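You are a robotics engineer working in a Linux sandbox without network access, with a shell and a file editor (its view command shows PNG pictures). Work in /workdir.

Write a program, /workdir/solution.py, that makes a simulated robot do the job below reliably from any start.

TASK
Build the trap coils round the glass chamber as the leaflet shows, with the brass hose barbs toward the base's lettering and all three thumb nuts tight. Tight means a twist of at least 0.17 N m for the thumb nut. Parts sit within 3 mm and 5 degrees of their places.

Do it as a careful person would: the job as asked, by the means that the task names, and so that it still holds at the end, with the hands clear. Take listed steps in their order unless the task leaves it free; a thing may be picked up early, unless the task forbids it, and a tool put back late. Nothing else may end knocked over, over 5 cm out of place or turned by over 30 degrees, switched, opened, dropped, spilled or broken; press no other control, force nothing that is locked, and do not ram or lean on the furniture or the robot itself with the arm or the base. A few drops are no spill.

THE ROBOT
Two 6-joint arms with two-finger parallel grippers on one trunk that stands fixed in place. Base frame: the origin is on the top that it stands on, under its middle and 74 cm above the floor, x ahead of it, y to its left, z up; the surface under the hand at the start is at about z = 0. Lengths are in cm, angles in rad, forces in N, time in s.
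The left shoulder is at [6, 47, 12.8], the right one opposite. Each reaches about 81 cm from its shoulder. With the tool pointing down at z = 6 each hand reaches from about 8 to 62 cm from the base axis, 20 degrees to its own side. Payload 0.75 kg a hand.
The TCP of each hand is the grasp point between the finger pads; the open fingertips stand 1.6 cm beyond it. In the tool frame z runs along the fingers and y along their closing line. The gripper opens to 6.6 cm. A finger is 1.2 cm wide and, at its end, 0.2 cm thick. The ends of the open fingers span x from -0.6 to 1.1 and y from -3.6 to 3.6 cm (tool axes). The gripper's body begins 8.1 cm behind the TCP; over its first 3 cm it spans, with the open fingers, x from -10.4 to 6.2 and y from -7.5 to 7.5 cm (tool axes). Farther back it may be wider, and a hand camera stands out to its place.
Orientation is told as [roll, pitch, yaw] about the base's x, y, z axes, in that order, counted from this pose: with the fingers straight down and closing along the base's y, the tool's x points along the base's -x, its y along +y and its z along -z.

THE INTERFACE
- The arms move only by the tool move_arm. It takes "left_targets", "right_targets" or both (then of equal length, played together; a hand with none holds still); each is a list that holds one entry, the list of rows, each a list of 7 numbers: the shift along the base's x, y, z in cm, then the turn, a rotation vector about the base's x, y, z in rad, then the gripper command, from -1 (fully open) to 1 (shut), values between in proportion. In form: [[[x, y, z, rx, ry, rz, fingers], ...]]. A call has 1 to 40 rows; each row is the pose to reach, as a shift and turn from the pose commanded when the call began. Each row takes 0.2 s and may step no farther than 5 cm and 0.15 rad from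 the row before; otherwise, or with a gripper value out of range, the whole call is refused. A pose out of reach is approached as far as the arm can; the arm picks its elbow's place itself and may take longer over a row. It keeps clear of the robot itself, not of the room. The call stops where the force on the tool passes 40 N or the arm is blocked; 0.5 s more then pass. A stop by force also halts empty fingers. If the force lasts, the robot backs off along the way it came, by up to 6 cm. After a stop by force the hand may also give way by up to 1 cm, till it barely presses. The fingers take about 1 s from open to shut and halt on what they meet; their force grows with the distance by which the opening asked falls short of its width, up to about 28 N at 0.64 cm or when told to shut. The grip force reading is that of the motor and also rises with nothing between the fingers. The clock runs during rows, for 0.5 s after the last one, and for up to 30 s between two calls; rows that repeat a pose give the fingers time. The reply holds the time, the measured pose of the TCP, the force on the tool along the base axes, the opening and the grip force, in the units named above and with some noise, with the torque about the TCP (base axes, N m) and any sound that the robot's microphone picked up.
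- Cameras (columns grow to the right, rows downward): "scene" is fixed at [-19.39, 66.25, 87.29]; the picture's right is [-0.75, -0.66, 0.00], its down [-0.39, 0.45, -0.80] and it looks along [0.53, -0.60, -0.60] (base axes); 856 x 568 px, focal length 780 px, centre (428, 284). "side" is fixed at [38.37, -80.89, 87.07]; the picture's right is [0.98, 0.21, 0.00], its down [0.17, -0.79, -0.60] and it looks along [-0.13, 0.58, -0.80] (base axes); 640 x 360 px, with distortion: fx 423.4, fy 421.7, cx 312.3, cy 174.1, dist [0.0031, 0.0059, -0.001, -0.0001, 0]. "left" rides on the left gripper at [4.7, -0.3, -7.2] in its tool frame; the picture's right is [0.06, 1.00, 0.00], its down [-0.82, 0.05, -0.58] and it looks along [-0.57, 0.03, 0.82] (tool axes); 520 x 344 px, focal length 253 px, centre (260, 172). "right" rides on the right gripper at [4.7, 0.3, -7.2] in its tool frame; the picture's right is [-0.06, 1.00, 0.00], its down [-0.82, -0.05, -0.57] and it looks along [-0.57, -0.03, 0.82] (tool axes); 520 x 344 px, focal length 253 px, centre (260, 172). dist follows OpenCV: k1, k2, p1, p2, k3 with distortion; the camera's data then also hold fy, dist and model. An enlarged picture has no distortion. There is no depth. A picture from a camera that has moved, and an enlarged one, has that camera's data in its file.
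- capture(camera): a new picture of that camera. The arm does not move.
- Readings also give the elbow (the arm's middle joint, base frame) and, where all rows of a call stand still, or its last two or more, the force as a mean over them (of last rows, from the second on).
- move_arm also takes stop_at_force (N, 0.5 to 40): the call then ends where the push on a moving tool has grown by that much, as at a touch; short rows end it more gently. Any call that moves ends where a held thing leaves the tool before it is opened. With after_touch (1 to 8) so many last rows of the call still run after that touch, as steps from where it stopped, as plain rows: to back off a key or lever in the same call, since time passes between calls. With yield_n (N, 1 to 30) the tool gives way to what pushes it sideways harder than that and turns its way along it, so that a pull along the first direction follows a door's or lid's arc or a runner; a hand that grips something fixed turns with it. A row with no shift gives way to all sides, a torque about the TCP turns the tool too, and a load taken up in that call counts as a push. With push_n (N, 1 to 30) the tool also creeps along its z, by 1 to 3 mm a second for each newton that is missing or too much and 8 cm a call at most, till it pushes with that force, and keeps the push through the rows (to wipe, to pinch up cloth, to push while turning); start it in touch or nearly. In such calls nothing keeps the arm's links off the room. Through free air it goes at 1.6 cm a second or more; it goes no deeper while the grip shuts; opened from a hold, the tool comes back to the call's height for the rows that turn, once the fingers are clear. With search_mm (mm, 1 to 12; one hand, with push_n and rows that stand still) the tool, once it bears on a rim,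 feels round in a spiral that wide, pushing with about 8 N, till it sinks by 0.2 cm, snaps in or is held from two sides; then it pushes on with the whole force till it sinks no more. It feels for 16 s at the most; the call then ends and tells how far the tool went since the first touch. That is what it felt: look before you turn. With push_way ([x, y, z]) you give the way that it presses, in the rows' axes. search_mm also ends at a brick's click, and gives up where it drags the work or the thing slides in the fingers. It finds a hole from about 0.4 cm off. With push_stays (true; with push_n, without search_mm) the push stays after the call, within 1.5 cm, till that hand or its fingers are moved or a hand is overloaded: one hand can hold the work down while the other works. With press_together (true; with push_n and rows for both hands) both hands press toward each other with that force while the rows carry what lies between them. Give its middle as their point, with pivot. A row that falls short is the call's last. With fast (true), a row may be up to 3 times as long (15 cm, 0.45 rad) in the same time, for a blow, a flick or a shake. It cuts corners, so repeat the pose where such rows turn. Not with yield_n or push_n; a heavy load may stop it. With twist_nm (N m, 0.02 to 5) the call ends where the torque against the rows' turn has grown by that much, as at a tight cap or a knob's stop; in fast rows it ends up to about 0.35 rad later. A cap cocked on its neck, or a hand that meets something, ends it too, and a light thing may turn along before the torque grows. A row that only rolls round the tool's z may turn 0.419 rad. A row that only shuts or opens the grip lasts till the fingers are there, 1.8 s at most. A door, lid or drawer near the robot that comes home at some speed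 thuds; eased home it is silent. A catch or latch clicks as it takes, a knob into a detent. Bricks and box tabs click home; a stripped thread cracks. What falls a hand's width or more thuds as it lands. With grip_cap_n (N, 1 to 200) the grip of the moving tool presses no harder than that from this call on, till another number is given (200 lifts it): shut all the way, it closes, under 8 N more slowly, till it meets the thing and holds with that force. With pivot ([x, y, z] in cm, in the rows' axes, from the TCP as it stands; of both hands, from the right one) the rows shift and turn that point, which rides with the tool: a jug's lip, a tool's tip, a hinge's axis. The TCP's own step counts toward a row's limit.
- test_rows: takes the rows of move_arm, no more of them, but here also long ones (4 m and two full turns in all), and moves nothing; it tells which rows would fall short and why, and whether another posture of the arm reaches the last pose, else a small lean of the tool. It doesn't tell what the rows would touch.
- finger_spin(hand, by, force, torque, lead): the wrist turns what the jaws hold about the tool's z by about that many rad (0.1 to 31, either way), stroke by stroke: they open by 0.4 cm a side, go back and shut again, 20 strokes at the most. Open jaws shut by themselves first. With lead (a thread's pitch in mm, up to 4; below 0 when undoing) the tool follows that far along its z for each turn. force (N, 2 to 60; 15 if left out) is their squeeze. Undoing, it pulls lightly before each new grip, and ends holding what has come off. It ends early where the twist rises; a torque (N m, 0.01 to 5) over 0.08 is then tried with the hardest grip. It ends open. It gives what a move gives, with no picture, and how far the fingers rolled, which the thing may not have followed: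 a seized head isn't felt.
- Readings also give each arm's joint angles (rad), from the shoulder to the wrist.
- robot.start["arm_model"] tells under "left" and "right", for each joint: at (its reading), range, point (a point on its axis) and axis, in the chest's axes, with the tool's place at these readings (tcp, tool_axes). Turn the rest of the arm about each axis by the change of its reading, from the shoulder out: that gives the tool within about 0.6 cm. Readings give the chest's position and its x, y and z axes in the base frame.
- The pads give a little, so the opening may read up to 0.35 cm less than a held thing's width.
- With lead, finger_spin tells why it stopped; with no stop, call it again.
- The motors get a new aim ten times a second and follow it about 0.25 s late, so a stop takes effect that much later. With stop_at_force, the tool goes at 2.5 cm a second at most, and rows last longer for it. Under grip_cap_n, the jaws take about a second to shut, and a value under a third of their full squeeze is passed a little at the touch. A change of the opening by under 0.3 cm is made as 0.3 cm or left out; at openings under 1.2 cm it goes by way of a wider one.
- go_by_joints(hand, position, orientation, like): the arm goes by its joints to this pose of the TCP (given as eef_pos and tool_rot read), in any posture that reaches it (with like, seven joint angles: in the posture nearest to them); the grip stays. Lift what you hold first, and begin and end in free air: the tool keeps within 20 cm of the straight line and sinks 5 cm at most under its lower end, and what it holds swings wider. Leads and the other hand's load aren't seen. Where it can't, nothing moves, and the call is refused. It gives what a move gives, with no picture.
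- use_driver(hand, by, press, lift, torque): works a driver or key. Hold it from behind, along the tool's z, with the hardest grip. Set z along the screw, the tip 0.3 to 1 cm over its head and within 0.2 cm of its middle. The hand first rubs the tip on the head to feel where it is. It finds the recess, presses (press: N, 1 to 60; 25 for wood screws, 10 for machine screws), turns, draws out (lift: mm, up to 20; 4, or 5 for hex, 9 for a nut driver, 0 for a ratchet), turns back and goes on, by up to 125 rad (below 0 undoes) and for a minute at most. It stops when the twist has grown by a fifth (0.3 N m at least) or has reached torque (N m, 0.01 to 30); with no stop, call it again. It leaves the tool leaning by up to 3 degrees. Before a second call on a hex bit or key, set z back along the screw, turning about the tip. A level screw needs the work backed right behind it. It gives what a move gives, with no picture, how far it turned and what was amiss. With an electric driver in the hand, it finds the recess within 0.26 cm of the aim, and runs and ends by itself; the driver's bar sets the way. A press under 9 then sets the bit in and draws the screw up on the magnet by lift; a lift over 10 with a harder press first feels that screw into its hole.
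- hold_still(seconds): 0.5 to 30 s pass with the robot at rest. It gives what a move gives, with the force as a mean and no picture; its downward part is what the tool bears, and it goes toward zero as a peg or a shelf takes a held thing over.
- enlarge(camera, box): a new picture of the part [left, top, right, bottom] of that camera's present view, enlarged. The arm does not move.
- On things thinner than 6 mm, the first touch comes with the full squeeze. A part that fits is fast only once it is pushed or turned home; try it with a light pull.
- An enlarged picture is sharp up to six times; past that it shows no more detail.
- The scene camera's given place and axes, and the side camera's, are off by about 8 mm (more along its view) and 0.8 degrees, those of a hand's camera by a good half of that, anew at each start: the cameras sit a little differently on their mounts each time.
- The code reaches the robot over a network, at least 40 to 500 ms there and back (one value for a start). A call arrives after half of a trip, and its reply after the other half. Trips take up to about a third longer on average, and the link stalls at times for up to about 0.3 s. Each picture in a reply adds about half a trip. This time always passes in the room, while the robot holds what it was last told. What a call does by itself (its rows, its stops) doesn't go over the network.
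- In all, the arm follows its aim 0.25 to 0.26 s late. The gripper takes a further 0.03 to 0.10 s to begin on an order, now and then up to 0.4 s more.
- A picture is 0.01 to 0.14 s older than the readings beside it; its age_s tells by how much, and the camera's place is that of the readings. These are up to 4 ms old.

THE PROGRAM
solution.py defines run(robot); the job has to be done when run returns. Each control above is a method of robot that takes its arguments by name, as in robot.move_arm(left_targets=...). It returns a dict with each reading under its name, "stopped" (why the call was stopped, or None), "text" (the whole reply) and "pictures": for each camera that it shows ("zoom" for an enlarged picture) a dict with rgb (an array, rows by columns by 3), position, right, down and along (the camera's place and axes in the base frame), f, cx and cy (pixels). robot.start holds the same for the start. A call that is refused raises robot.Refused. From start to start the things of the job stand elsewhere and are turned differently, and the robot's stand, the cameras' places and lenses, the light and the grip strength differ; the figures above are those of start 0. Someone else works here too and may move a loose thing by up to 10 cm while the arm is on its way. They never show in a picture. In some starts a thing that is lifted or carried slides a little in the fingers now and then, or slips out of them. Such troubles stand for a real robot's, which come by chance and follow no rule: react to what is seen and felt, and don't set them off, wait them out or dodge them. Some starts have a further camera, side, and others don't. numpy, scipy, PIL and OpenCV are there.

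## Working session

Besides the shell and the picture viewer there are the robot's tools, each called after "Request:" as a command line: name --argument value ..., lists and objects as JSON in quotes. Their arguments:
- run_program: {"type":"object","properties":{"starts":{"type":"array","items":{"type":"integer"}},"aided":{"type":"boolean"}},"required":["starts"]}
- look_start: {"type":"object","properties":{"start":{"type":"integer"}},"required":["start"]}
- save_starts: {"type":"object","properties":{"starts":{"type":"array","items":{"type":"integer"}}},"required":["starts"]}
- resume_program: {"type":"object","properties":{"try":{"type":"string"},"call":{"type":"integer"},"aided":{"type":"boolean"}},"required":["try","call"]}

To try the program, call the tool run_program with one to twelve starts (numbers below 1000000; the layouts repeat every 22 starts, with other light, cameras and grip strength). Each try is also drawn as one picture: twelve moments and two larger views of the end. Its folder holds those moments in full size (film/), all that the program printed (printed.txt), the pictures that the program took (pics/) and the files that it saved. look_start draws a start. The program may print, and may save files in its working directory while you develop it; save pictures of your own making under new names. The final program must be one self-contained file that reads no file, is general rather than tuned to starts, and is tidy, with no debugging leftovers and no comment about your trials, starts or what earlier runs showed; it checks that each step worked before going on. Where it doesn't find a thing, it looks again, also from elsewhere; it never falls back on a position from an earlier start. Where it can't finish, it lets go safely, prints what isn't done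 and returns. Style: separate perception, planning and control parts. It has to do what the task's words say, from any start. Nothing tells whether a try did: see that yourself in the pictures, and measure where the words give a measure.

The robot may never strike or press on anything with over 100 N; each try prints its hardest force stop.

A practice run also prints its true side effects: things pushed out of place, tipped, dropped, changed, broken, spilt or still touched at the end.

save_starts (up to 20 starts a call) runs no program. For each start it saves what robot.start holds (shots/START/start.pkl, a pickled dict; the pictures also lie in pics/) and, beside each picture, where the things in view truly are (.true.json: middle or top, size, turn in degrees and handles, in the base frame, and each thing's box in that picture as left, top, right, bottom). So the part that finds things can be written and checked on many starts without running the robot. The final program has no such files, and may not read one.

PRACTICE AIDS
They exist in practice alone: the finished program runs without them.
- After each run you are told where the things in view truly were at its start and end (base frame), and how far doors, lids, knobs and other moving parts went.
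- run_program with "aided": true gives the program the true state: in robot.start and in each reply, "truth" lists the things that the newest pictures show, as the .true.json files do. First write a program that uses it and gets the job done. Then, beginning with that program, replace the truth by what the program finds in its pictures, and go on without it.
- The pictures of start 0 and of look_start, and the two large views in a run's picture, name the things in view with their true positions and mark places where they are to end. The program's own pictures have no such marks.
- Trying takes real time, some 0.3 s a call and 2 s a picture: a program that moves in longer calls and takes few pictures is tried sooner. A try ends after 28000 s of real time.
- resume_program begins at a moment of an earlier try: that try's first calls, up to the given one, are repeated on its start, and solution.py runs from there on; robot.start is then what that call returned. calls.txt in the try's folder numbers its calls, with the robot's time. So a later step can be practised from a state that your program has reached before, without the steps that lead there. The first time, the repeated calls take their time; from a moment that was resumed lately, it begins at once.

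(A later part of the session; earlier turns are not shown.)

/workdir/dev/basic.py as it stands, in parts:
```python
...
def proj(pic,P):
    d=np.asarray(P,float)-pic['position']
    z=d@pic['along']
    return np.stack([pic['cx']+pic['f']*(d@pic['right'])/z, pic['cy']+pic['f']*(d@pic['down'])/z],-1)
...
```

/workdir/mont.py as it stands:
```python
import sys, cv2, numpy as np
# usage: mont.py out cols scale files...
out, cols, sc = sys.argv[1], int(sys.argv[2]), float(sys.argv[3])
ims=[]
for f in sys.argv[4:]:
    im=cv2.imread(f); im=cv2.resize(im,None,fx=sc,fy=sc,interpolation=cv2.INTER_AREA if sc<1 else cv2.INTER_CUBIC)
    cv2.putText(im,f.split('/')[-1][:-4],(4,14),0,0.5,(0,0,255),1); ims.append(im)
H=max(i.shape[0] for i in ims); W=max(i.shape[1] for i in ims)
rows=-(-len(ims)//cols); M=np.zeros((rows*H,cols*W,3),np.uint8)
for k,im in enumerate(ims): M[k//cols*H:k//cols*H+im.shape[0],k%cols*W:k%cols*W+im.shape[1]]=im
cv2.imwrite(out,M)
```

Request:
run_program --starts '[0,1,2]'

```text
start 0: the program ran to its end; ended at 204 s after 129 calls; force stops 0; side effects: none; picture: runs/005_start0/film.png
truly, at the start (base frame, cm): cooling plate middle [16.7, -11.2, 0.5], turned 150.0 degrees; magnet coil middle [38.4, -2.9, 0.9], turned 172.0 degrees; cooling plate middle [16.4, -30.9, 0.5], turned -80.0 degrees; magnet coil middle [45.2, -34.7, 0.9], turned -90.0 degrees; glass trap chamber middle [30.7, -27.0, 3.5], turned -97.0 degrees; spacer middle [41.4, 5.7, 1.8], turned 166.0 degrees; spacer middle [49.5, 6.9, 1.8], turned -164.0 degrees; spacer middle [49.6, -16.7, 1.8], turned 144.0 degrees; thumb nut middle [49.7, -48.7, 0.7], turned 9.0 degrees; thumb nut middle [36.6, -38.2, 0.7], turned 102.0 degrees; thumb nut middle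 [55.6, -47.1, 0.7], turned 87.0 degrees; heater sleeve middle [35.8, 47.8, 2.9], turned -90.0 degrees; narrow shield tube middle [45.8, 50.3, 4.5], turned -90.0 degrees; wide shield lid middle [28.8, 57.3, 0.8], turned -90.0 degrees; vapour cell middle [27.3, 22.8, 2.5], turned -90.0 degrees; copper solenoid middle [36.8, 21.8, 3.8], turned -90.0 degrees
truly, at the end (base frame, cm): cooling plate middle [16.7, -11.2, 0.5], turned 150.0 degrees; magnet coil middle [38.4, -2.9, 0.9], turned 172.0 degrees; cooling plate middle [16.4, -30.9, 0.5], turned -80.0 degrees; magnet coil middle [45.2, -34.7, 0.9], turned -90.0 degrees; glass trap chamber middle [30.7, -27.0, 3.5], turned -97.0 degrees; spacer middle [41.4, 5.7, 1.8], turned 166.0 degrees; spacer middle [49.5, 6.9, 1.8], turned -164.0 degrees; spacer middle [49.6, -16.7, 1.8], turned 144.0 degrees; thumb nut middle [49.7, -48.7, 0.7], turned 9.0 degrees; thumb nut middle [36.6, -38.2, 0.7], turned 102.0 degrees; thumb nut middle [55.6, -47.1, 0.7], turned 87.0 degrees; heater sleeve middle [35.8, 47.8, 2.9], turned -90.0 degrees; leaflet middle [62.5, -18.0, 13.3], turned -90.0 degrees; narrow shield tube middle [45.8, 50.3, 4.5], turned -90.0 degrees; wide shield lid middle [28.8, 57.3, 0.8], turned -90.0 degrees; vapour cell middle [27.3, 22.8, 2.5], turned -90.0 degrees
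24.93 -19.92  22.24] [24.77, -20.11, 22.07] None
14 [ 36.16 -28.06  16.81] [36.04, -27.98, 16.4] None
15 [ 28.57 -28.8   20.42] [28.56, -28.92, 20.21] None
16 [ 35.22 -29.5   22.15] [34.98, -29.78, 22.0] None
17 [ 38.52 -26.62  16.04] [38.23, -26.68, 16.23] None
18 [ 28.39 -27.75  20.95] [28.51, -27.86, 20.78] None
19 [ 28.57 -20.48  17.33] [28.43, -20.94, 17.51] None
20 [ 41.66 -22.26  20.62] [41.2, -22.32, 20.11] None
21 [ 26.67 -18.56  23.72] [26.85, -18.58, 23.21] None
22 [ 23.47 -26.15  26.93] [23.49, -26.18, 26.83] None
23 [ 24.27 -29.06  26.49] [24.22, -29.03, 26.46] None
24 [ 36.93 -15.25  16.62] [36.36, -15.53, 16.19] None
25 [ 36.66 -11.68  19.69] [36.5, -11.98, 19.17] None
26 [34.35 -7.   23.06] [34.68, -7.16, 21.72] None
27 [ 24.46 -17.28  29.2 ] [24.73, -17.05, 28.73] None
28 [ 26.69 -23.35  23.27] [26.55, -23.18, 22.99] None
29 [ 32.95 -14.83  21.44] [32.96, -15.23, 21.1] None
30 [ 29.94 -17.89  27.02] [30.03, -17.69, 26.43] None
31 [41.43 -7.38 16.22] [41.29, -7.83, 15.53] None
32 [ 30.39 -15.41  18.01] [30.5, -15.54, 17.14] None
33 [ 39.99 -30.1   25.69] [39.91, -29.87, 24.81] None
34 [ 30.72 -20.21  17.79] [30.81, -20.46, 17.26] None
35 [ 37.   -23.91  17.61] [36.6, -24.02, 17.23] None
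36 [ 24.69 -13.9   24.98] [24.87, -13.91, 24.51] None
37 [ 35.49 -20.05  18.64] [35.12, -20.33, 18.3] None
38 [ 31.32 -19.39  22.68] [31.32, -19.63, 21.65] None
39 [27.32 -4.32 20.21] [27.22, -4.62, 19.73] None
40 [ 28.3  -17.73  26.14] [28.23, -17.49, 25.59] None
41 [ 30.45 -15.2   18.8 ] [30.31, -15.24, 18.11] None
42 [28.4  -9.14 19.89] [28.35, -9.51, 19.5] None
43 [32.19 -5.46 23.35] [31.82, -5.55, 22.71] None
44 [ 35.6  -17.91  18.22] [35.47, -17.86, 17.48] None
45 [ 36.2  -18.1   20.84] [36.09, -18.5, 20.54] None
46 [ 31.25 -14.49  26.47] [31.44, -14.42, 25.76] None
47 [ 27.14 -10.19  27.5 ] [27.17, -10.49, 27.11] None
48 [ 36.69 -22.39  18.57] [36.63, -22.35, 17.9] None
49 [ 29.5  -22.68  27.18] [29.69, -22.68, 26.38] None
50 [ 25.51 -13.11  18.06] [25.51, -13.34, 18.1] None
51 [ 30.45 -23.97  21.18] [30.23, -23.82, 20.64] None
52 [ 21.13 -15.06  27.24] [21.18, -15.35, 26.92] None
53 [ 24.73 -24.68  27.19] [24.69, -24.51, 26.88] None
54 [ 30.46 -16.76  23.54] [30.42, -17.07, 23.23] None
55 [ 38.31 -25.59  27.27] [38.34, -25.22, 26.45] None
56 [ 31.89 -21.27  17.06] [32.02, -21.41, 16.42] None
57 [ 33.47 -23.5   28.82] [33.32, -23.46, 28.64] None
58 [ 19.35 -27.07  25.29] [19.64, -27.12, 25.27] None
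59 [ 33.86 -17.72  21.95] [33.6, -17.73, 21.59] None

start 1: the program ran to its end; ended at 203 s after 129 calls; force stops 0; side effects: none; picture: runs/005_start1/film.png
truly, at the start (base frame, cm): cooling plate middle [16.6, 1.2, 0.5], turned 29.0 degrees; magnet coil middle [33.4, 0.2, 0.9], turned 177.0 degrees; cooling plate middle [35.4, -44.2, 0.5], turned 1.0 degrees; magnet coil middle [43.4, -29.6, 0.9], turned 65.0 degrees; glass trap chamber middle [19.2, -46.4, 3.5], turned 54.0 degrees; spacer middle [30.0, -29.1, 1.8], turned 125.0 degrees; spacer middle [49.8, -14.6, 1.8], turned 139.0 degrees; spacer middle [42.0, -4.4, 1.8], turned -35.0 degrees; thumb nut middle [7.9, -25.6, 0.7], turned 117.0 degrees; thumb nut middle [50.8, -46.9, 0.7], turned -110.0 degrees; thumb nut middle [22.7, -24.8, 0.7], turned 133.0 degrees; heater sleeve middle [35.8, 47.8, 2.9], turned -90.0 degrees; narrow shield tube middle [45.8, 50.3, 4.5], turned -90.0 degrees; wide shield lid middle [28.8, 57.3, 0.8], turned -90.0 degrees; swab tube middle [31.3, -66.0, 4.9], turned -90.0 degrees; dropper bottle middle [38.3, -66.0, 4.5], turned -90.0 degrees
truly, at the end (base frame, cm): cooling plate middle [16.6, 1.2, 0.5], turned 29.0 degrees; magnet coil middle [33.4, 0.2, 0.9], turned 177.0 degrees; cooling plate middle [35.4, -44.2, 0.5], turned 1.0 degrees; magnet coil middle [43.4, -29.6, 0.9], turned 65.0 degrees; glass trap chamber middle [19.2, -46.4, 3.5], turned 54.0 degrees; spacer middle [30.0, -29.1, 1.8], turned 125.0 degrees; spacer middle [49.8, -14.6, 1.8], turned 139.0 degrees; spacer middle [42.0, -4.4, 1.8], turned -35.0 degrees; thumb nut middle [7.9, -25.6, 0.7], turned 117.0 degrees; thumb nut middle [50.8, -46.9, 0.7],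 turned -110.0 degrees; thumb nut middle [22.7, -24.8, 0.7], turned 133.0 degrees; heater sleeve middle [35.8, 47.8, 2.9], turned -90.0 degrees; leaflet middle [62.2, -18.7, 13.3], turned -90.0 degrees; narrow shield tube middle [45.8, 50.3, 4.5], turned -90.0 degrees; wide shield lid middle [28.8, 57.3, 0.8], turned -90.0 degrees; vapour cell middle [27.3, 22.8, 2.5], turned -90.0 degrees
3 -19.92  22.24] [24.69, -20.23, 22.16] None
14 [ 36.16 -28.06  16.81] [35.91, -27.98, 16.48] None
15 [ 28.57 -28.8   20.42] [28.51, -28.73, 20.44] None
16 [ 35.22 -29.5   22.15] [34.91, -29.82, 22.0] None
17 [ 38.52 -26.62  16.04] [38.18, -26.62, 16.26] None
18 [ 28.39 -27.75  20.95] [28.49, -27.86, 20.89] None
19 [ 28.57 -20.48  17.33] [28.48, -20.84, 17.48] None
20 [ 41.66 -22.26  20.62] [41.15, -22.23, 20.25] None
21 [ 26.67 -18.56  23.72] [26.9, -18.45, 23.25] None
22 [ 23.47 -26.15  26.93] [23.58, -26.08, 26.92] None
23 [ 24.27 -29.06  26.49] [24.15, -28.95, 26.56] None
24 [ 36.93 -15.25  16.62] [36.42, -15.34, 16.16] None
25 [ 36.66 -11.68  19.69] [36.51, -11.97, 19.25] None
26 [34.35 -7.   23.06] [34.63, -7.1, 21.84] None
27 [ 24.46 -17.28  29.2 ] [24.68, -17.04, 28.88] None
28 [ 26.69 -23.35  23.27] [26.55, -23.16, 23.09] None
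29 [ 32.95 -14.83  21.44] [32.83, -15.14, 21.09] None
30 [ 29.94 -17.89  27.02] [29.87, -17.59, 26.45] None
31 [41.43 -7.38 16.22] [41.35, -7.83, 15.6] None
32 [ 30.39 -15.41  18.01] [30.54, -15.45, 17.39] None
33 [ 39.99 -30.1   25.69] [39.96, -29.84, 24.88] None
34 [ 30.72 -20.21  17.79] [30.81, -20.3, 17.42] None
35 [ 37.   -23.91  17.61] [36.44, -23.95, 17.32] None
36 [ 24.69 -13.9   24.98] [24.86, -13.98, 24.58] None
37 [ 35.49 -20.05  18.64] [35.07, -20.18, 18.39] None
38 [ 31.32 -19.39  22.68] [31.32, -19.49, 21.75] None
39 [27.32 -4.32 20.21] [27.25, -4.58, 19.75] None
40 [ 28.3  -17.73  26.14] [28.29, -17.32, 25.58] None
41 [ 30.45 -15.2   18.8 ] [30.28, -15.08, 18.24] None
42 [28.4  -9.14 19.89] [28.27, -9.57, 19.49] None
43 [32.19 -5.46 23.35] [31.74, -5.48, 22.85] None
44 [ 35.6  -17.91  18.22] [35.36, -17.83, 17.55] None
45 [ 36.2  -18.1   20.84] [36.03, -18.52, 20.53] None
46 [ 31.25 -14.49  26.47] [31.44, -14.39, 25.85] None
47 [ 27.14 -10.19  27.5 ] [27.18, -10.39, 27.15] None
48 [ 36.69 -22.39  18.57] [36.57, -22.28, 17.97] None
49 [ 29.5  -22.68  27.18] [29.52, -22.76, 26.4] None
50 [ 25.51 -13.11  18.06] [25.42, -13.21, 18.26] None
51 [ 30.45 -23.97  21.18] [30.32, -23.87, 20.83] None
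52 [ 21.13 -15.06  27.24] [21.18, -15.29, 26.97] None
53 [ 24.73 -24.68  27.19] [24.63, -24.34, 27.03] None
54 [ 30.46 -16.76  23.54] [30.44, -17.02, 23.24] None
55 [ 38.31 -25.59  27.27] [38.33, -25.16, 26.63] None
56 [ 31.89 -21.27  17.06] [32.0, -21.39, 16.64] None
57 [ 33.47 -23.5   28.82] [33.15, -23.39, 28.59] None
58 [ 19.35 -27.07  25.29] [19.51, -27.0, 25.4] None
59 [ 33.86 -17.72  21.95] [33.35, -17.77, 21.67] None

start 2: the program ran to its end; ended at 245 s after 129 calls; force stops 0; side effects: none; picture: runs/005_start2/film.png
truly, at the start (base frame, cm): cooling plate middle [25.0, -1.8, 0.5], turned -81.0 degrees; magnet coil middle [43.2, -0.8, 0.9], turned 84.0 degrees; cooling plate middle [13.4, -27.2, 0.5], turned 83.0 degrees; magnet coil middle [43.4, -44.5, 0.9], turned 130.0 degrees; glass trap chamber middle [31.3, -41.3, 3.5], turned -11.0 degrees; spacer middle [40.3, 8.3, 1.8], turned 62.0 degrees; spacer middle [50.0, -13.0, 1.8], turned 148.0 degrees; spacer middle [49.3, 10.6, 1.8], turned 107.0 degrees; thumb nut middle [33.9, -30.0, 0.7], turned 124.0 degrees; thumb nut middle [47.3, -24.7, 0.7], turned 133.0 degrees; thumb nut middle [24.5, -44.0, 0.7], turned -158.0 degrees; heater sleeve middle [35.8, 47.8, 2.9], turned -90.0 degrees; narrow shield tube middle [45.8, 50.3, 4.5], turned -90.0 degrees; wide shield lid middle [28.8, 57.3, 0.8], turned -90.0 degrees; vapour cell middle [27.3, 22.8, 2.5], turned -90.0 degrees; copper solenoid middle [36.8, 21.8, 3.8], turned -90.0 degrees
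truly, at the end (base frame, cm): cooling plate middle [25.0, -1.8, 0.5], turned -81.0 degrees; magnet coil middle [43.2, -0.8, 0.9], turned 84.0 degrees; cooling plate middle [13.4, -27.2, 0.5], turned 83.0 degrees; magnet coil middle [43.4, -44.5, 0.9], turned 130.0 degrees; glass trap chamber middle [31.3, -41.3, 3.5], turned -11.0 degrees; spacer middle [40.3, 8.3, 1.8], turned 62.0 degrees; spacer middle [50.0, -13.0, 1.8], turned 148.0 degrees; spacer middle [49.3, 10.6, 1.8], turned 107.0 degrees; thumb nut middle [33.9, -30.0, 0.7], turned 124.0 degrees; thumb nut middle [47.3, -24.7, 0.7], turned 133.0 degrees; thumb nut middle [24.5, -44.0, 0.7], turned -158.0 degrees; heater sleeve middle [35.8, 47.8, 2.9], turned -90.0 degrees; leaflet middle [62.2, -18.7, 13.3], turned -90.0 degrees; narrow shield tube middle [45.8, 50.3, 4.5], turned -90.0 degrees; wide shield lid middle [28.8, 57.3, 0.8], turned -90.0 degrees; vapour cell middle [27.3, 22.8, 2.5], turned -90.0 degrees
 24.93 -19.92  22.24] [24.98, -20.3, 22.1] None
14 [ 36.16 -28.06  16.81] [35.96, -27.95, 16.38] None
15 [ 28.57 -28.8   20.42] [28.53, -28.72, 20.27] None
16 [ 35.22 -29.5   22.15] [34.92, -29.81, 21.79] None
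17 [ 38.52 -26.62  16.04] [38.22, -26.62, 16.21] None
18 [ 28.39 -27.75  20.95] [28.56, -27.92, 20.84] None
19 [ 28.57 -20.48  17.33] [28.52, -20.9, 17.37] None
20 [ 41.66 -22.26  20.62] [41.32, -22.23, 20.27] None
21 [ 26.67 -18.56  23.72] [27.03, -18.52, 23.13] None
22 [ 23.47 -26.15  26.93] [23.53, -26.22, 26.72] None
23 [ 24.27 -29.06  26.49] [24.16, -28.95, 26.6] None
24 [ 36.93 -15.25  16.62] [36.51, -15.39, 16.16] None
25 [ 36.66 -11.68  19.69] [36.65, -12.19, 19.18] None
26 [34.35 -7.   23.06] [34.64, -7.16, 21.77] None
27 [ 24.46 -17.28  29.2 ] [24.73, -16.98, 28.75] None
28 [ 26.69 -23.35  23.27] [26.58, -23.11, 22.97] None
29 [ 32.95 -14.83  21.44] [32.89, -15.2, 21.09] None
30 [ 29.94 -17.89  27.02] [30.08, -17.58, 26.44] None
31 [41.43 -7.38 16.22] [41.45, -7.75, 15.61] None
32 [ 30.39 -15.41  18.01] [30.76, -15.53, 17.22] None
33 [ 39.99 -30.1   25.69] [39.89, -29.8, 24.6] None
34 [ 30.72 -20.21  17.79] [30.74, -20.34, 17.36] None
35 [ 37.   -23.91  17.61] [36.4, -23.93, 17.41] None
36 [ 24.69 -13.9   24.98] [24.99, -14.01, 24.59] None
37 [ 35.49 -20.05  18.64] [35.09, -20.26, 18.34] None
38 [ 31.32 -19.39  22.68] [31.55, -19.45, 21.59] None
39 [27.32 -4.32 20.21] [27.24, -4.57, 19.6] None
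40 [ 28.3  -17.73  26.14] [28.16, -17.42, 25.54] None
41 [ 30.45 -15.2   18.8 ] [30.31, -15.05, 18.2] None
42 [28.4  -9.14 19.89] [28.49, -9.56, 19.34] None
43 [32.19 -5.46 23.35] [31.66, -5.46, 22.84] None
44 [ 35.6  -17.91  18.22] [35.27, -17.77, 17.39] None
45 [ 36.2  -18.1   20.84] [36.18, -18.43, 20.52] None
46 [ 31.25 -14.49  26.47] [31.53, -14.37, 25.75] None
47 [ 27.14 -10.19  27.5 ] [27.28, -10.5, 27.12] None
48 [ 36.69 -22.39  18.57] [36.59, -22.35, 17.94] None
49 [ 29.5  -22.68  27.18] [29.62, -22.74, 26.24] None
50 [ 25.51 -13.11  18.06] [25.61, -13.3, 18.19] None
51 [ 30.45 -23.97  21.18] [30.46, -23.83, 20.66] None
52 [ 21.13 -15.06  27.24] [21.16, -15.19, 26.9] None
53 [ 24.73 -24.68  27.19] [24.89, -24.46, 26.94] None
54 [ 30.46 -16.76  23.54] [30.43, -17.03, 23.24] None
55 [ 38.31 -25.59  27.27] [38.32, -25.09, 26.53] None
56 [ 31.89 -21.27  17.06] [32.17, -21.38, 16.42] None
57 [ 33.47 -23.5   28.82] [33.15, -23.46, 28.68] None
58 [ 19.35 -27.07  25.29] [19.4, -27.05, 25.32] None
59 [ 33.86 -17.72  21.95] [33.44, -17.66, 21.61] None
```

```bash
cd /workdir/runs/005_start0/pics; for f in 00[4-8]_zoom.png; do python3 -c "
import cv2,sys
cv2.imwrite('/tmp/r_$f',cv2.imread('$f')[::-1,::-1])"; done; python3 /workdir/mont.py /tmp/a.png 3 1.1 /tmp/r_008* /tmp/r_007* /tmp/r_006* /tmp/r_005* /tmp/r_004*
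```

```text
(no output)
```

View /tmp/a.png

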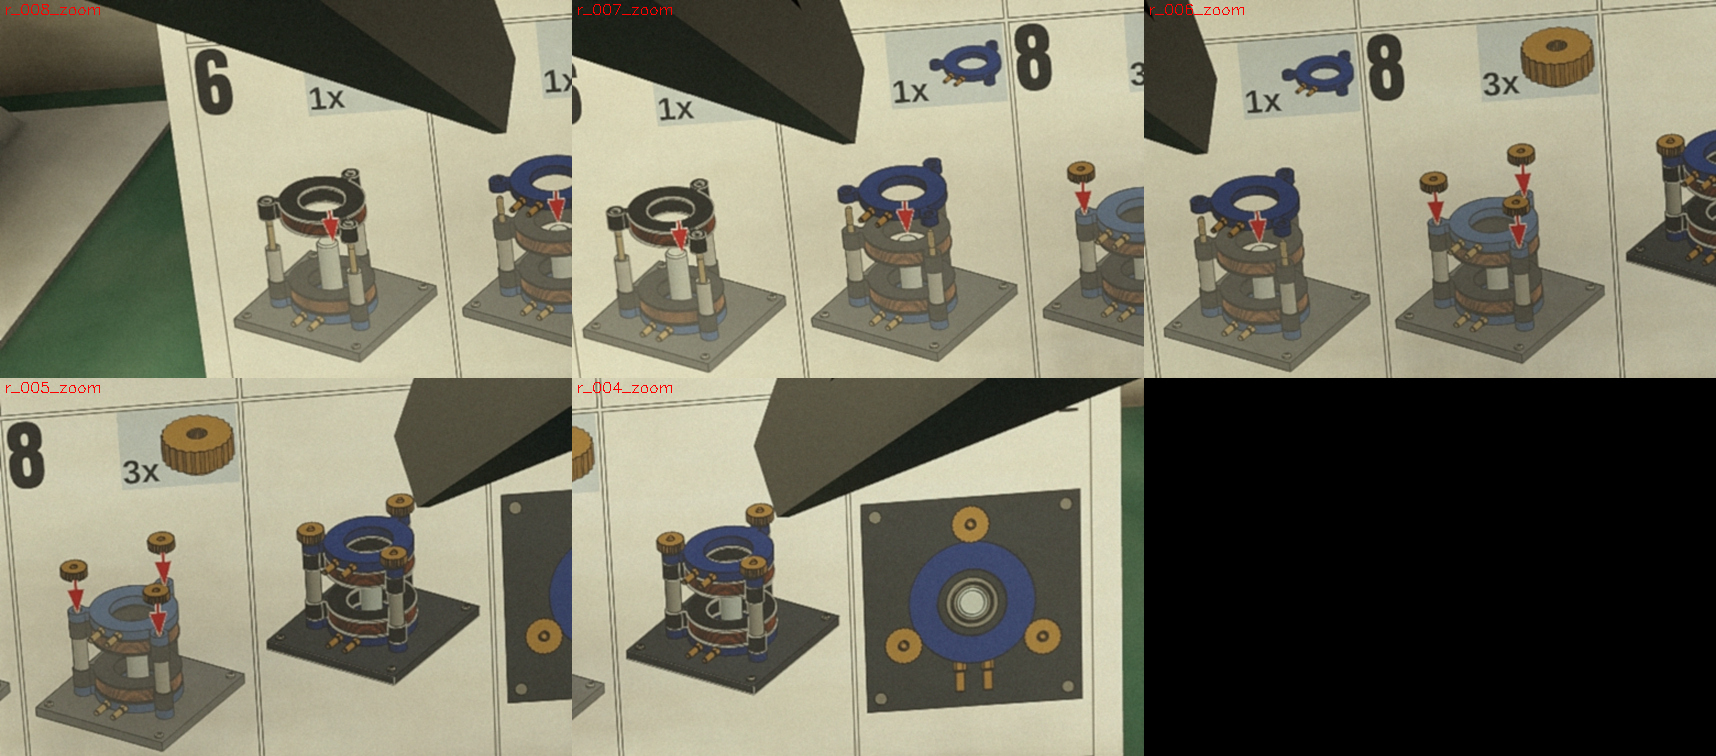

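```bash
cd /workdir; mkdir -p src; cat > src/a_geometry.py <<'EOF'
"""Builds the trap coil stack: cooling plate, coil, glass chamber, three spacers, coil,
cooling plate and three thumb nuts.

The file has five parts: geometry, perception, planning, control and the task itself.
Lengths are in cm and angles in rad. Poses are 4 x 4 matrices.
"""
import itertools

import cv2
import numpy as np
from scipy.optimize import least_squares
from scipy.spatial.transform import Rotation

# ======================================================================================
# GEOMETRY
# ======================================================================================
DEG = np.pi / 180
UP = np.array([0.0, 0.0, 1.0])
DOWNWARD = np.diag([-1.0, 1.0, -1.0])       # the tool's axes at roll = pitch = yaw = 0


def unit(v):
    v = np.asarray(v, float)
    return v / np.maximum(np.linalg.norm(v, axis=-1, keepdims=True), 1e-12)


def wrap(angle, period=2 * np.pi):
    return (angle + period / 2) % period - period / 2


def rot_x(a):
    c, s = np.cos(a), np.sin(a)
    return np.array([[1, 0, 0], [0, c, -s], [0, s, c]], float)


def rot_y(a):
    c, s = np.cos(a), np.sin(a)
    return np.array([[c, 0, s], [0, 1, 0], [-s, 0, c]], float)


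def rot_z(a):
    c, s = np.cos(a), np.sin(a)
    return np.array([[c, -s, 0], [s, c, 0], [0, 0, 1]], float)


def exp_rot(w):
    return cv2.Rodrigues(np.asarray(w, float).reshape(3, 1))[0]


def log_rot(R):
    return Rotation.from_matrix(R).as_rotvec()


def rot_between(a, b):
    """The smallest rotation that takes direction a to direction b."""
    a, b = unit(a), unit(b)
    axis = np.cross(a, b)
    return exp_rot(unit(axis) * np.arctan2(np.linalg.norm(axis), a @ b))


def pose(R=None, p=(0, 0, 0)):
    T = np.eye(4)
    if R is not None:
        T[:3, :3] = R
    T[:3, 3] = p
    return T


def upright(x, y, z=0.0, yaw=0.0):
    return pose(rot_z(yaw), (x, y, z))


def inverse(T):
    return pose(T[:3, :3].T, -T[:3, :3].T @ T[:3, 3])


def apply(T, points):
    return np.asarray(points, float) @ T[:3, :3].T + T[:3, 3]


def shifted(T, shift):
    return pose(T[:3, :3], T[:3, 3] + shift)


def nudged(T, step):
    """T moved by step = (turn, shift), both in its own axes."""
    return T @ pose(exp_rot(step[:3]), step[3:])


def difference(T, other):
    """The step with which nudged() takes T to other."""
    D = inverse(T) @ other
    return np.r_[log_rot(D[:3, :3]), D[:3, 3]]


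def yaw_of(T):
    return np.arctan2(T[1, 0] - T[0, 1], T[0, 0] + T[1, 1])


def tilt_of(T):
    return np.arccos(np.clip(T[2, 2], -1, 1))


def heading(angle):
    return np.array([np.cos(angle), np.sin(angle), 0.0])


EOF
cat > src/b_edges.py <<'EOF'
# ======================================================================================
# PERCEPTION: shapes, pictures and fitting the one to the other
# ======================================================================================
class Shape:
    """A rigid thing: the edges that a camera can see on it and the solids that hide them."""

    def __init__(self):
        self.points, self.tangents, self.weights = np.zeros((0, 3)), np.zeros((0, 3)), np.zeros(0)
        self.barrels, self.tubes, self.hulls = [], [], []

    def add_edge(self, points, tangents, weight):
        self.points = np.vstack([self.points, points])
        self.tangents = np.vstack([self.tangents, tangents])
        self.weights = np.r_[self.weights, np.full(len(points), weight)]

    def circle(self, x, y, z, radius, count, weight=1.0, span=(0, 2 * np.pi)):
        a = span[0] + (np.arange(count) + 0.5) / count * (span[1] - span[0])
        c, s, o = np.cos(a), np.sin(a), np.zeros(count)
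        self.add_edge(np.c_[x + radius * c, y + radius * s, o + z], np.c_[-s, c, o], weight)

    def line(self, a, b, count, weight=1.0):
        a, b = np.asarray(a, float), np.asarray(b, float)
        share = (np.arange(count)[:, None] + 0.5) / count
        self.add_edge(a + share * (b - a), np.tile(unit(b - a), (count, 1)), weight)

    def barrel(self, a, b, radius, count, weight=1.0):
        """A round side from a to b, whose outline depends on where it is seen from."""
        self.barrels.append((np.asarray(a, float), np.asarray(b, float), radius, count, weight))

    def tube(self, x, y, low, high, inner, outer):
        self.tubes.append((x, y, low, high, inner, outer))

    def box(self, low, high, turn=0.0):
        normals = np.vstack([np.eye(3), -np.eye(3)]) @ rot_z(turn).T
        self.hulls.append((normals, np.r_[high, -np.asarray(low, float)]))

    def edges(self, eye):
        """Points, tangents and weights of all edges as seen from eye, hidden or not."""
        points, tangents, weights = [self.points], [self.tangents], [self.weights]
        for a, b, radius, count, weight in self.barrels:
            axis = unit(b - a)
            toward = eye - a - axis * ((eye - a) @ axis)
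            cos = min(radius / max(np.linalg.norm(toward), 1e-6), 1.0)
            toward = unit(toward)
            aside = np.cross(axis, toward) * np.sqrt(1 - cos * cos)
            spine = a + (np.arange(count)[:, None] + 0.5) / count * (b - a)
            for side in (-1, 1):
                points.append(spine + radius * (cos * toward + side * aside))
                tangents.append(np.tile(axis, (count, 1)))
                weights.append(np.full(count, weight))
        return np.vstack(points), np.vstack(tangents), np.concatenate(weights)

    def hides(self, points, eye, grow=-0.03):
        """Which points lie in or behind this thing's solids, these grown by so much."""
        ray = eye - points
        ray = np.where(np.abs(ray) < 1e-9, 1e-9, ray)
        hidden = np.zeros(len(points), bool)
        flat = ray[:, 0] ** 2 + ray[:, 1] ** 2
        for x, y, low, high, inner, outer in self.tubes:
            ta, tb = (low - grow - points[:, 2]) / ray[:, 2], (high + grow - points[:, 2]) / ray[:, 2]
            t0, t1 = np.maximum(np.minimum(ta, tb), 0), np.minimum(np.maximum(ta, tb), 1)
            dx, dy = points[:, 0] - x, points[:, 1] - y
            nearest = np.clip(-(dx * ray[:, 0] + dy * ray[:, 1]) / flat, t0, t1)
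            r0, r1, least = (np.hypot(dx + t * ray[:, 0], dy + t * ray[:, 1]) for t in (t0, t1, nearest))
            hidden |= (t0 < t1) & (least < outer + grow) & (np.maximum(r0, r1) > inner - grow)
        for normals, offsets in self.hulls:
            rate = ray @ normals.T
            rate = np.where(np.abs(rate) < 1e-9, 1e-9, rate)
            t = (offsets + grow - points @ normals.T) / rate
            enter = np.max(np.where(rate < 0, t, 0), axis=1)
            leave = np.min(np.where(rate > 0, t, 1), axis=1)
            hidden |= np.maximum(enter, 0) < np.minimum(leave, 1)
        return hidden


class View:
    """A picture together with its camera's pose (x right, y down, z along the view)."""

    def __init__(self, picture, camera=None):
        self.rgb = np.ascontiguousarray(picture["rgb"][..., :3])
        self.f = float(picture["f"])
        self.centre = np.array([picture["cx"], picture["cy"]], float) - 0.5
        self.size = np.array(self.rgb.shape[1::-1])
        if camera is None:
            axes = np.array([picture[k] for k in ("right", "down", "along")], float).T
            camera = pose(Rotation.from_matrix(axes).as_matrix(), picture["position"])
        self.camera = camera
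        self.tone = cv2.GaussianBlur(16 * np.sqrt(self.rgb.astype(np.float32) + 8), (0, 0), 0.8)
        steps = np.linalg.norm(self.tone[::3, 2:] - self.tone[::3, :-2], axis=2) / 2
        self.grain = max(float(np.percentile(steps, 40)), 0.35)

    def project(self, points):
        local = apply(inverse(self.camera), points)
        return self.centre + self.f * local[..., :2] / np.maximum(local[..., 2:], 1e-3)

    def rays(self, pixels):
        flat = (np.asarray(pixels, float) - self.centre) / self.f
        return np.concatenate([flat, np.ones_like(flat[..., :1])], -1) @ self.camera[:3, :3].T

    def on_level(self, pixels, height):
        """Where the pixels' rays meet the level plane at this height."""
        eye, rays = self.camera[:3, 3], self.rays(pixels)
        return eye + rays * ((height - eye[2]) / np.minimum(rays[..., 2:], -1e-3))

    def contains(self, pixels, margin=2):
        return np.all((pixels >= margin) & (pixels <= self.size - 1 - margin), axis=-1)

    def sample(self, image, pixels):
        grid = np.asarray(pixels, np.float32).reshape(len(pixels), -1, 2)
        values = cv2.remap(image, grid, None, cv2.INTER_LINEAR, borderMode=cv2.BORDER_REPLICATE)
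        return values.reshape(pixels.shape[:-1] + image.shape[2:])

    def edges_near(self, pixels, normals, reach):
        """Offsets and strengths (0 to 1) of the picture's edges along each normal."""
        steps = np.arange(-np.ceil(reach) - 2, np.ceil(reach) + 2.5)
        line = pixels[:, None] + steps[None, :, None] * normals[:, None]
        along = 1.3 * np.c_[-normals[:, 1], normals[:, 0]][:, None]
        before, middle, after = (self.sample(self.tone, line + k * along) for k in (-1, 0, 1))
        profile = (before + middle + after) / 3
        slope = np.linalg.norm(profile[:, 2:] - profile[:, :-2], axis=2) / 2
        askew = np.linalg.norm(after - before, axis=2)[:, 2:-2] / 2.6
        a, b, c = slope[:, :-2], slope[:, 1:-1], slope[:, 2:]
        peak = (b > a) & (b >= c) & (b > 2.2 * self.grain) & (askew < 0.45 * b + self.grain)
        peak &= self.contains(line[:, 2:-2])
        offsets = steps[2:-2] + 0.5 * (a - c) / np.minimum(a - 2 * b + c, -1e-6)
        strength = np.where(peak, b * b / (b * b + (5 * self.grain) ** 2), 0)
        strength *= (b / np.maximum(slope.max(axis=1, keepdims=True), 1e-6)) ** 0.25
        best = np.argsort(-strength, axis=1)[:, :4]
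        return np.take_along_axis(offsets, best, 1), np.take_along_axis(strength, best, 1)


class Outline:
    """The edges of a shape that one view should show when the shape is at pose T."""

    def __init__(self, shape, T, view, blockers=()):
        self.view = view
        eye = view.camera[:3, 3]
        own_eye = apply(inverse(T), eye)
        points, tangents, weights = shape.edges(own_eye)
        placed = apply(T, points)
        pixels = view.project(placed)
        keep = view.contains(pixels, 3) & ((placed - eye) @ view.camera[:3, 2] > 1.0)
        keep[keep] = ~shape.hides(points[keep], own_eye)
        for other, place, grow in blockers:
            back = inverse(place)
            keep[keep] = ~other.hides(apply(back, placed[keep]), apply(back, eye), grow)
        self.index = np.flatnonzero(keep)
        self.points, self.weights, self.pixels = points[keep], weights[keep], pixels[keep]
        along = unit(view.project(apply(T, self.points + 0.01 * tangents[keep])) - self.pixels)
        self.normals = np.c_[-along[:, 1], along[:, 0]]
        self.scale = view.f / max(np.linalg.norm(own_eye - points.mean(axis=0)), 1.0)    # px per cm

    def search(self, reach):
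        self.reach = reach
        self.offsets, self.strengths = self.view.edges_near(self.pixels, self.normals, reach)

    def linearise(self, T):
        """How far each point has moved along its normal, and the slope of that by a step of T."""
        M = inverse(self.view.camera) @ T
        local = apply(M, self.points)
        depth = np.maximum(local[:, 2:], 1e-3)
        flat = local[:, :2] / depth
        moved = np.sum((self.view.centre + self.view.f * flat - self.pixels) * self.normals, axis=1)
        by_point = np.c_[self.normals, -np.sum(flat * self.normals, axis=1)] * (self.view.f / depth)
        by_shift = by_point @ M[:3, :3]
        return moved, np.c_[np.cross(self.points, by_shift), by_shift]

    def match(self, moved, width):
        """Residual and weight of the likeliest picture edge for each point."""
        gaps = self.offsets - moved[:, None]
        likely = self.strengths / (1 + (gaps / width) ** 2) ** 2
        rows, best = np.arange(len(gaps)), np.argmax(likely, axis=1)
        return gaps[rows, best], likely[rows, best] * self.weights


class Fit:
    """A fitted pose, its covariance, and the share of expected edges that were found."""

    def __init__(self, T, covariance, support, count):
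        self.T, self.covariance, self.support, self.count = T, covariance, support, count
        self.spread = np.sqrt(np.diag(covariance))


def spread(turn, shift):
    """Covariance of a pose from the standard deviations of its turn and its shift."""
    return np.diag(np.r_[np.broadcast_to(turn, 3), np.broadcast_to(shift, 3)] ** 2)


def fit_shape(shape, views, start, prior, reach, blockers=(), mean=None):
    """Moves the shape from start, by about reach (cm) at most, till its edges lie on the views'."""
    mean = start if mean is None else mean
    T, stiffness = start, np.linalg.inv(prior)
    information, outlines = stiffness, []
    for stage in (reach, reach / 2.2, reach / 5, 0.0):
        outlines = [o for o in (Outline(shape, T, v, blockers) for v in views) if len(o.points)]
        for outline in outlines:
            outline.search(min(max(stage * outline.scale, 3.0), 60.0))
        for narrowing in (0.7, 0.5, 0.35, 0.25, 0.25):
            information, pull = stiffness.copy(), -stiffness @ difference(mean, T)
            for outline in outlines:
                moved, slope = outline.linearise(T)
                width = narrowing * outline.reach
                gaps, weights = outline.match(moved, width)
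                weighted = slope * (weights / (0.6 + 0.5 * width) ** 2)[:, None]
                information += weighted.T @ slope
                pull += weighted.T @ gaps
            T = nudged(T, np.linalg.solve(information, pull))
    found = expected = 0.0
    for outline in outlines:
        gaps = np.abs(outline.offsets - outline.linearise(T)[0][:, None])
        close = gaps < max(1.0, min(0.03 * outline.scale, 2.5))
        found += outline.weights @ np.any(close & (outline.strengths > 0.15), axis=1)
        expected += outline.weights.sum()
    return Fit(T, np.linalg.inv(information), found / max(expected, 1e-6), expected)


def slide_shape(shape, view, T, reach, blockers=(), keep=3):
    """Poses at which the shape's outline, slid over the picture by up to reach (cm), fits best."""
    outline = Outline(shape, T, view, blockers)
    if len(outline.points) < 8:
        return []
    shrink = min(1.0, 22 / (reach * outline.scale), 40 / outline.scale) if reach < 1.5 else min(1.0, 45 / (reach * outline.scale))
    tone = cv2.resize(view.tone, None, fx=shrink, fy=shrink, interpolation=cv2.INTER_AREA)
    gx, gy = (cv2.Sobel(tone, cv2.CV_32F, *order, scale=1 / 8) for order in ((1, 0), (0, 1)))
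    xx, xy, yy = ((a * b).sum(axis=2) for a, b in ((gx, gx), (gx, gy), (gy, gy)))
    norm = xx + yy + (5 * view.grain) ** 2
    field = cv2.GaussianBlur(np.dstack([(xx - yy) / norm, 2 * xy / norm, 0.3 * (xx + yy) / norm]), (0, 0), 0.7)
    span = int(np.ceil(reach * outline.scale * shrink))
    field = cv2.copyMakeBorder(field, span + 1, span + 1, span + 1, span + 1, cv2.BORDER_CONSTANT)
    score = np.zeros((2 * span + 1, 2 * span + 1), np.float32)
    corners = np.round((outline.pixels + 0.5) * shrink - 0.5).astype(int) + 1
    for (u, v), (nx, ny), weight in zip(corners, outline.normals, outline.weights):
        window = field[v:v + 2 * span + 1, u:u + 2 * span + 1]
        score += window @ np.float32([nx * nx - ny * ny, 2 * nx * ny, 1]) * weight
    score /= outline.weights.sum()
    peaks = np.argwhere(score >= cv2.dilate(score, np.ones((5, 5), np.uint8)))
    peaks = sorted(peaks, key=lambda p: -score[p[0], p[1]])[:keep]
    middle = apply(T, outline.points.mean(axis=0))
    depth = (middle - view.camera[:3, 3]) @ view.camera[:3, 2]
    axes = view.camera[:3, :2] * (depth / view.f / shrink)
    return [(float(score[v, u]), shifted(T, axes @ np.array([u - span, v - span]))) for v, u in peaks]


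EOF
cat > dev/geo.py <<'EOF'
import sys,pickle,glob
exec(open('/workdir/src/a_geometry.py').read()); exec(open('/workdir/src/b_edges.py').read())
def draw(view,items,blockers=(),scale=1,col=(255,0,255)):
    im=cv2.resize(view.rgb,None,fx=scale,fy=scale,interpolation=cv2.INTER_CUBIC)
    for shape,T in items:
        o=Outline(shape,T,view,blockers)
        for p in o.pixels:
            q=(p+.5)*scale-.5
            cv2.circle(im,(int(round(q[0]*16)),int(round(q[1]*16))),14,col,-1,cv2.LINE_AA,4)
    return im[...,::-1].copy()
def mont(ims,cols,out):
    H=max(i.shape[0] for i in ims); W=max(i.shape[1] for i in ims)
    rows=-(-len(ims)//cols); M=np.zeros((rows*H,cols*W,3),np.uint8)
    for k,im in enumerate(ims): M[k//cols*H:k//cols*H+im.shape[0],k%cols*W:k%cols*W+im.shape[1]]=im
    cv2.imwrite(out,M)
def bundle(make,par,free,obs,iters=6,reach=4,priors=None,width=1.2):
    """obs: list of [views, T, blockers]; refines the free parameters and all poses"""
    for it in range(iters):
        sh=make(par); shp=[make({**par,k:par[k]+1e-3}) for k in free]
        n=len(free); S=np.eye(n)*1e-1; b=np.zeros(n); keep=[]; tot=[]
        for ob in obs:
            views,T,bl=ob; A=np.eye(6)*1e-2;B=np.zeros((6,n));C=np.zeros((n,n));ra=np.zeros(6);rc=np.zeros(n)
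            for v in views:
                o=Outline(sh,T,v,bl)
                if not len(o.points): continue
                o.search(reach); mv,J=o.linearise(T); g,w=o.match(mv,width if it>1 else width*2)
                eye=apply(inverse(T),v.camera[:3,3])
                G=np.stack([np.sum((s.edges(eye)[0][o.index]-o.points)/1e-3*J[:,3:],1) for s in shp],1)
                A+=(J*w[:,None]).T@J;B+=(J*w[:,None]).T@G;C+=(G*w[:,None]).T@G;ra+=J.T@(w*g);rc+=G.T@(w*g); tot.append(np.sqrt((w*g*g).sum()/max(w.sum(),1e-9)))
            Ai=np.linalg.inv(A); S+=C-B.T@Ai@B; b+=rc-B.T@Ai@ra; keep.append((Ai,B,ra))
        d=np.linalg.solve(S,b)
        for k,x in zip(free,d): par[k]+=x
        for ob,(Ai,B,ra) in zip(obs,keep): ob[1]=nudged(ob[1],Ai@(ra-B@d))
    sd=np.sqrt(np.diag(np.linalg.inv(S)))*.5
    print('rms',np.mean(tot).round(3),' '.join(f'{k}={par[k]:.3f}({s:.3f})' for k,s in zip(free,sd)))
    return par
EOF
cat > /tmp/t1.py <<'EOF'
exec(open('/workdir/dev/geo.py').read())
par=dict(a=7.0,b=7.0,t=0.8,R=5.2,rr=0.3,top=11.8,tip=0.2,ro=1.65,ri=1.35,rh=1.8,s=6.1,sr=0.45,ox=0.)
def base(p):
    s=Shape();a,b,t,ox=p['a'],p['b'],p['t'],p['ox']
    C=[(a+ox,b),(-a+ox,b),(-a+ox,-b),(a+ox,-b)]
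    for i in range(4):
        for z in (0,t): s.line((*C[i],z),(*C[(i+1)%4],z),30 if z else 12,1 if z else .5)
        s.circle(ox+np.sign(C[i][0])*p['s'],np.sign(C[i][1])*p['s'],t+.05,p['sr'],8,.3)
    s.box((ox-a,-b,0),(ox+a,b,t))
    for k in range(3):
        x,y,_=heading(k*2*np.pi/3)*p['R']
        s.barrel((x,y,t),(x,y,p['top']-.2),p['rr'],20); s.circle(x,y,p['top'],p['tip'],8); s.circle(x,y,t,p['rr'],8)
        s.tube(x,y,t,p['top']-.12,0,p['rr'])
    s.circle(0,0,p['rh'],p['ro'],24);s.circle(0,0,p['rh'],p['ri'],24);s.tube(0,0,t,p['rh'],p['ri'],p['ro'])
    return s
if __name__=='__main__':
    L=pickle.load(open('runs/005_start0/log.pkl','rb'))
    ims=[]
    for c,p,r in L[:12]:
        v=View(p); T=upright(35,-18); best=None
        cands=sorted([x for dy in (-.06,0,.06) for x in slide_shape(base(par),v,upright(35,-18,0,dy),3.5)],key=lambda x:-x[0])[:3]
        fs=[fit_shape(base(par),[v],T,spread(.1,2),1.0) for s,T in cands]
        f=max(fs,key=lambda f:f.support); print(cands[0][0],f.support,f.T[:3,3].round(2),(log_rot(f.T[:3,:3])/DEG).round(1))
        ims.append(draw(v,[(base(par),f.T)]))
    mont(ims,4,'/tmp/a.png')
EOF
python3 /tmp/t1.py
```

```text
0.8715438842773438 0.8496770405167351 [ 35.47 -21.35  -0.69] [-4.   0.8 -0.8]
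0.8604324460029602 0.8290017720023628 [ 36.31 -21.03  -0.33] [-4.1 -0.6 -0.5]
0.6614449620246887 0.8451369216241738 [ 35.71 -20.82  -0.45] [-3.9  0.5 -0.5]
0.7808197736740112 0.7456597222222223 [ 34.69 -19.41  -0.38] [-2.8  0.6 -0.3]
0.886434018611908 0.7884167636786961 [ 34.67 -19.25  -0.78] [-2.4  1.1 -0.5]
0.8934561610221863 0.8057789693178433 [ 35.13 -19.61  -0.62] [-2.9  0.3 -0.7]
0.6934196352958679 0.9092934436664544 [ 35.82 -19.77  -0.21] [-3.7 -0.8 -0.6]
0.8787187933921814 0.807105108631826 [ 36.25 -20.18  -0.56] [-3.2 -0.7 -1.4]
0.7824407815933228 0.8080330773774366 [ 35.46 -20.35  -0.99] [-3.3  0.7 -0.6]
0.6342200636863708 0.8714928992033252 [ 35.48 -20.07  -0.69] [-3.5  0.6  0.1]
0.5078427195549011 0.6237738026543566 [ 36.54 -20.99  -0.25] [-4.2 -1.2 -0.4]
0.7261733412742615 0.6475694444444444 [ 36.8  -20.73  -0.31] [-4.  -1.5 -0.8]
```

View /tmp/a.png

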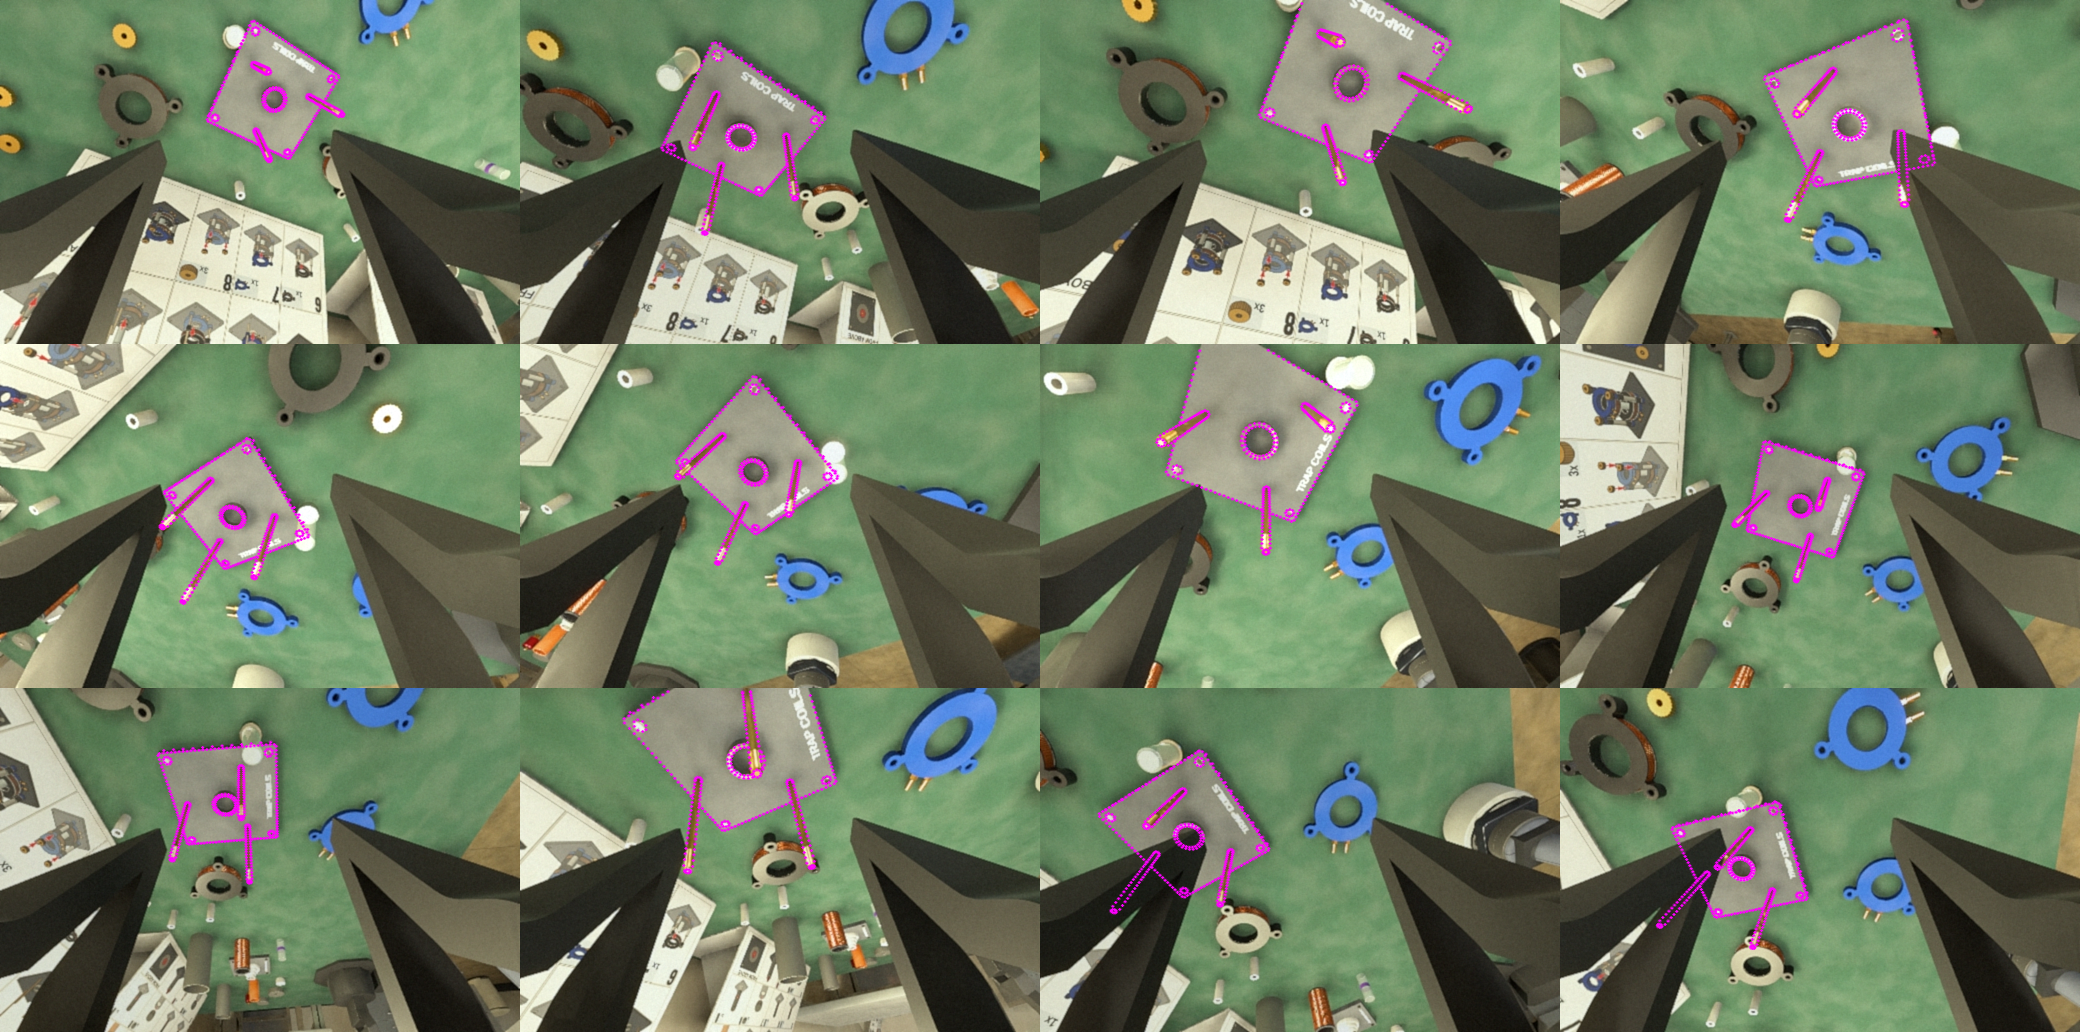

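```bash
cd /workdir; cat > /tmp/t2.py <<'EOF'
exec(open('/tmp/t1.py').read().split("if __name__")[0])
obs=[];meta=[]
for s in range(3):
    L=pickle.load(open(f'runs/005_start{s}/log.pkl','rb'))
    for c,p,r in L:
        v=View(p)
        cands=sorted([x for dy in (-.06,0,.06) for x in slide_shape(base(par),v,upright(35,-18,0,dy),4.5)],key=lambda x:-x[0])[:3]
        fs=[fit_shape(base(par),[v],T,spread(.1,2),1.0) for _,T in cands]
        if not fs: continue
        f=max(fs,key=lambda f:f.support)
        if f.support>.6 and f.count>150: obs.append([[v],f.T,()]);meta.append((s,r,v.camera))
    print(s,len(obs))
bundle(base,par,[k for k in par if k not in('R',)],obs,iters=8)
pickle.dump((par,[(m,o[1]) for m,o in zip(meta,obs)]),open('/tmp/cal.pkl','wb'))
# zoomed pictures
L=pickle.load(open('runs/004_start0/log.pkl','rb'))
ob2=[];ims=[]
for i in (0,4,-3):
    v=View(L[i][1])
    c=slide_shape(base(par),v,upright(35,-18),3.5)
    f=max([fit_shape(base(par),[v],T,spread(.1,2),1.0) for _,T in c],key=lambda f:f.support); print(f.support,f.T[:3,3]); ob2.append([[v],f.T,()])
p2=bundle(base,dict(par),['t','rr','top','tip','ro','ri','rh','s','a','b'],ob2)
mont([draw(o[0][0],[(base(p2),o[1])]) for o in ob2],3,'/tmp/a.png')
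EOF
time python3 /tmp/t2.py
```

```text
0 58
1 113
2 171
rms 0.267 a=6.978(0.001) b=6.977(0.001) t=0.011(0.003) rr=0.268(0.000) top=10.845(0.006) tip=0.197(0.001) ro=1.706(0.001) ri=1.314(0.001) rh=0.965(0.004) s=6.108(0.003) sr=0.430(0.002) ox=0.009(0.001)
0.7885506287227002 [ 34.00144478 -16.59694804  -0.79728821]
0.8818498574596135 [ 34.23040524 -17.73916618   1.67497361]
0.8200207468879669 [ 35.50563026 -20.85368293   0.7468982 ]
rms 0.298 t=0.003(0.006) rr=0.283(0.001) top=10.859(0.011) tip=0.198(0.004) ro=1.694(0.004) ri=1.276(0.003) rh=0.964(0.008) s=6.106(0.008) a=6.981(0.003) b=6.984(0.004)
real	0m32.437s
user	0m29.876s
sys	0m2.858s
```

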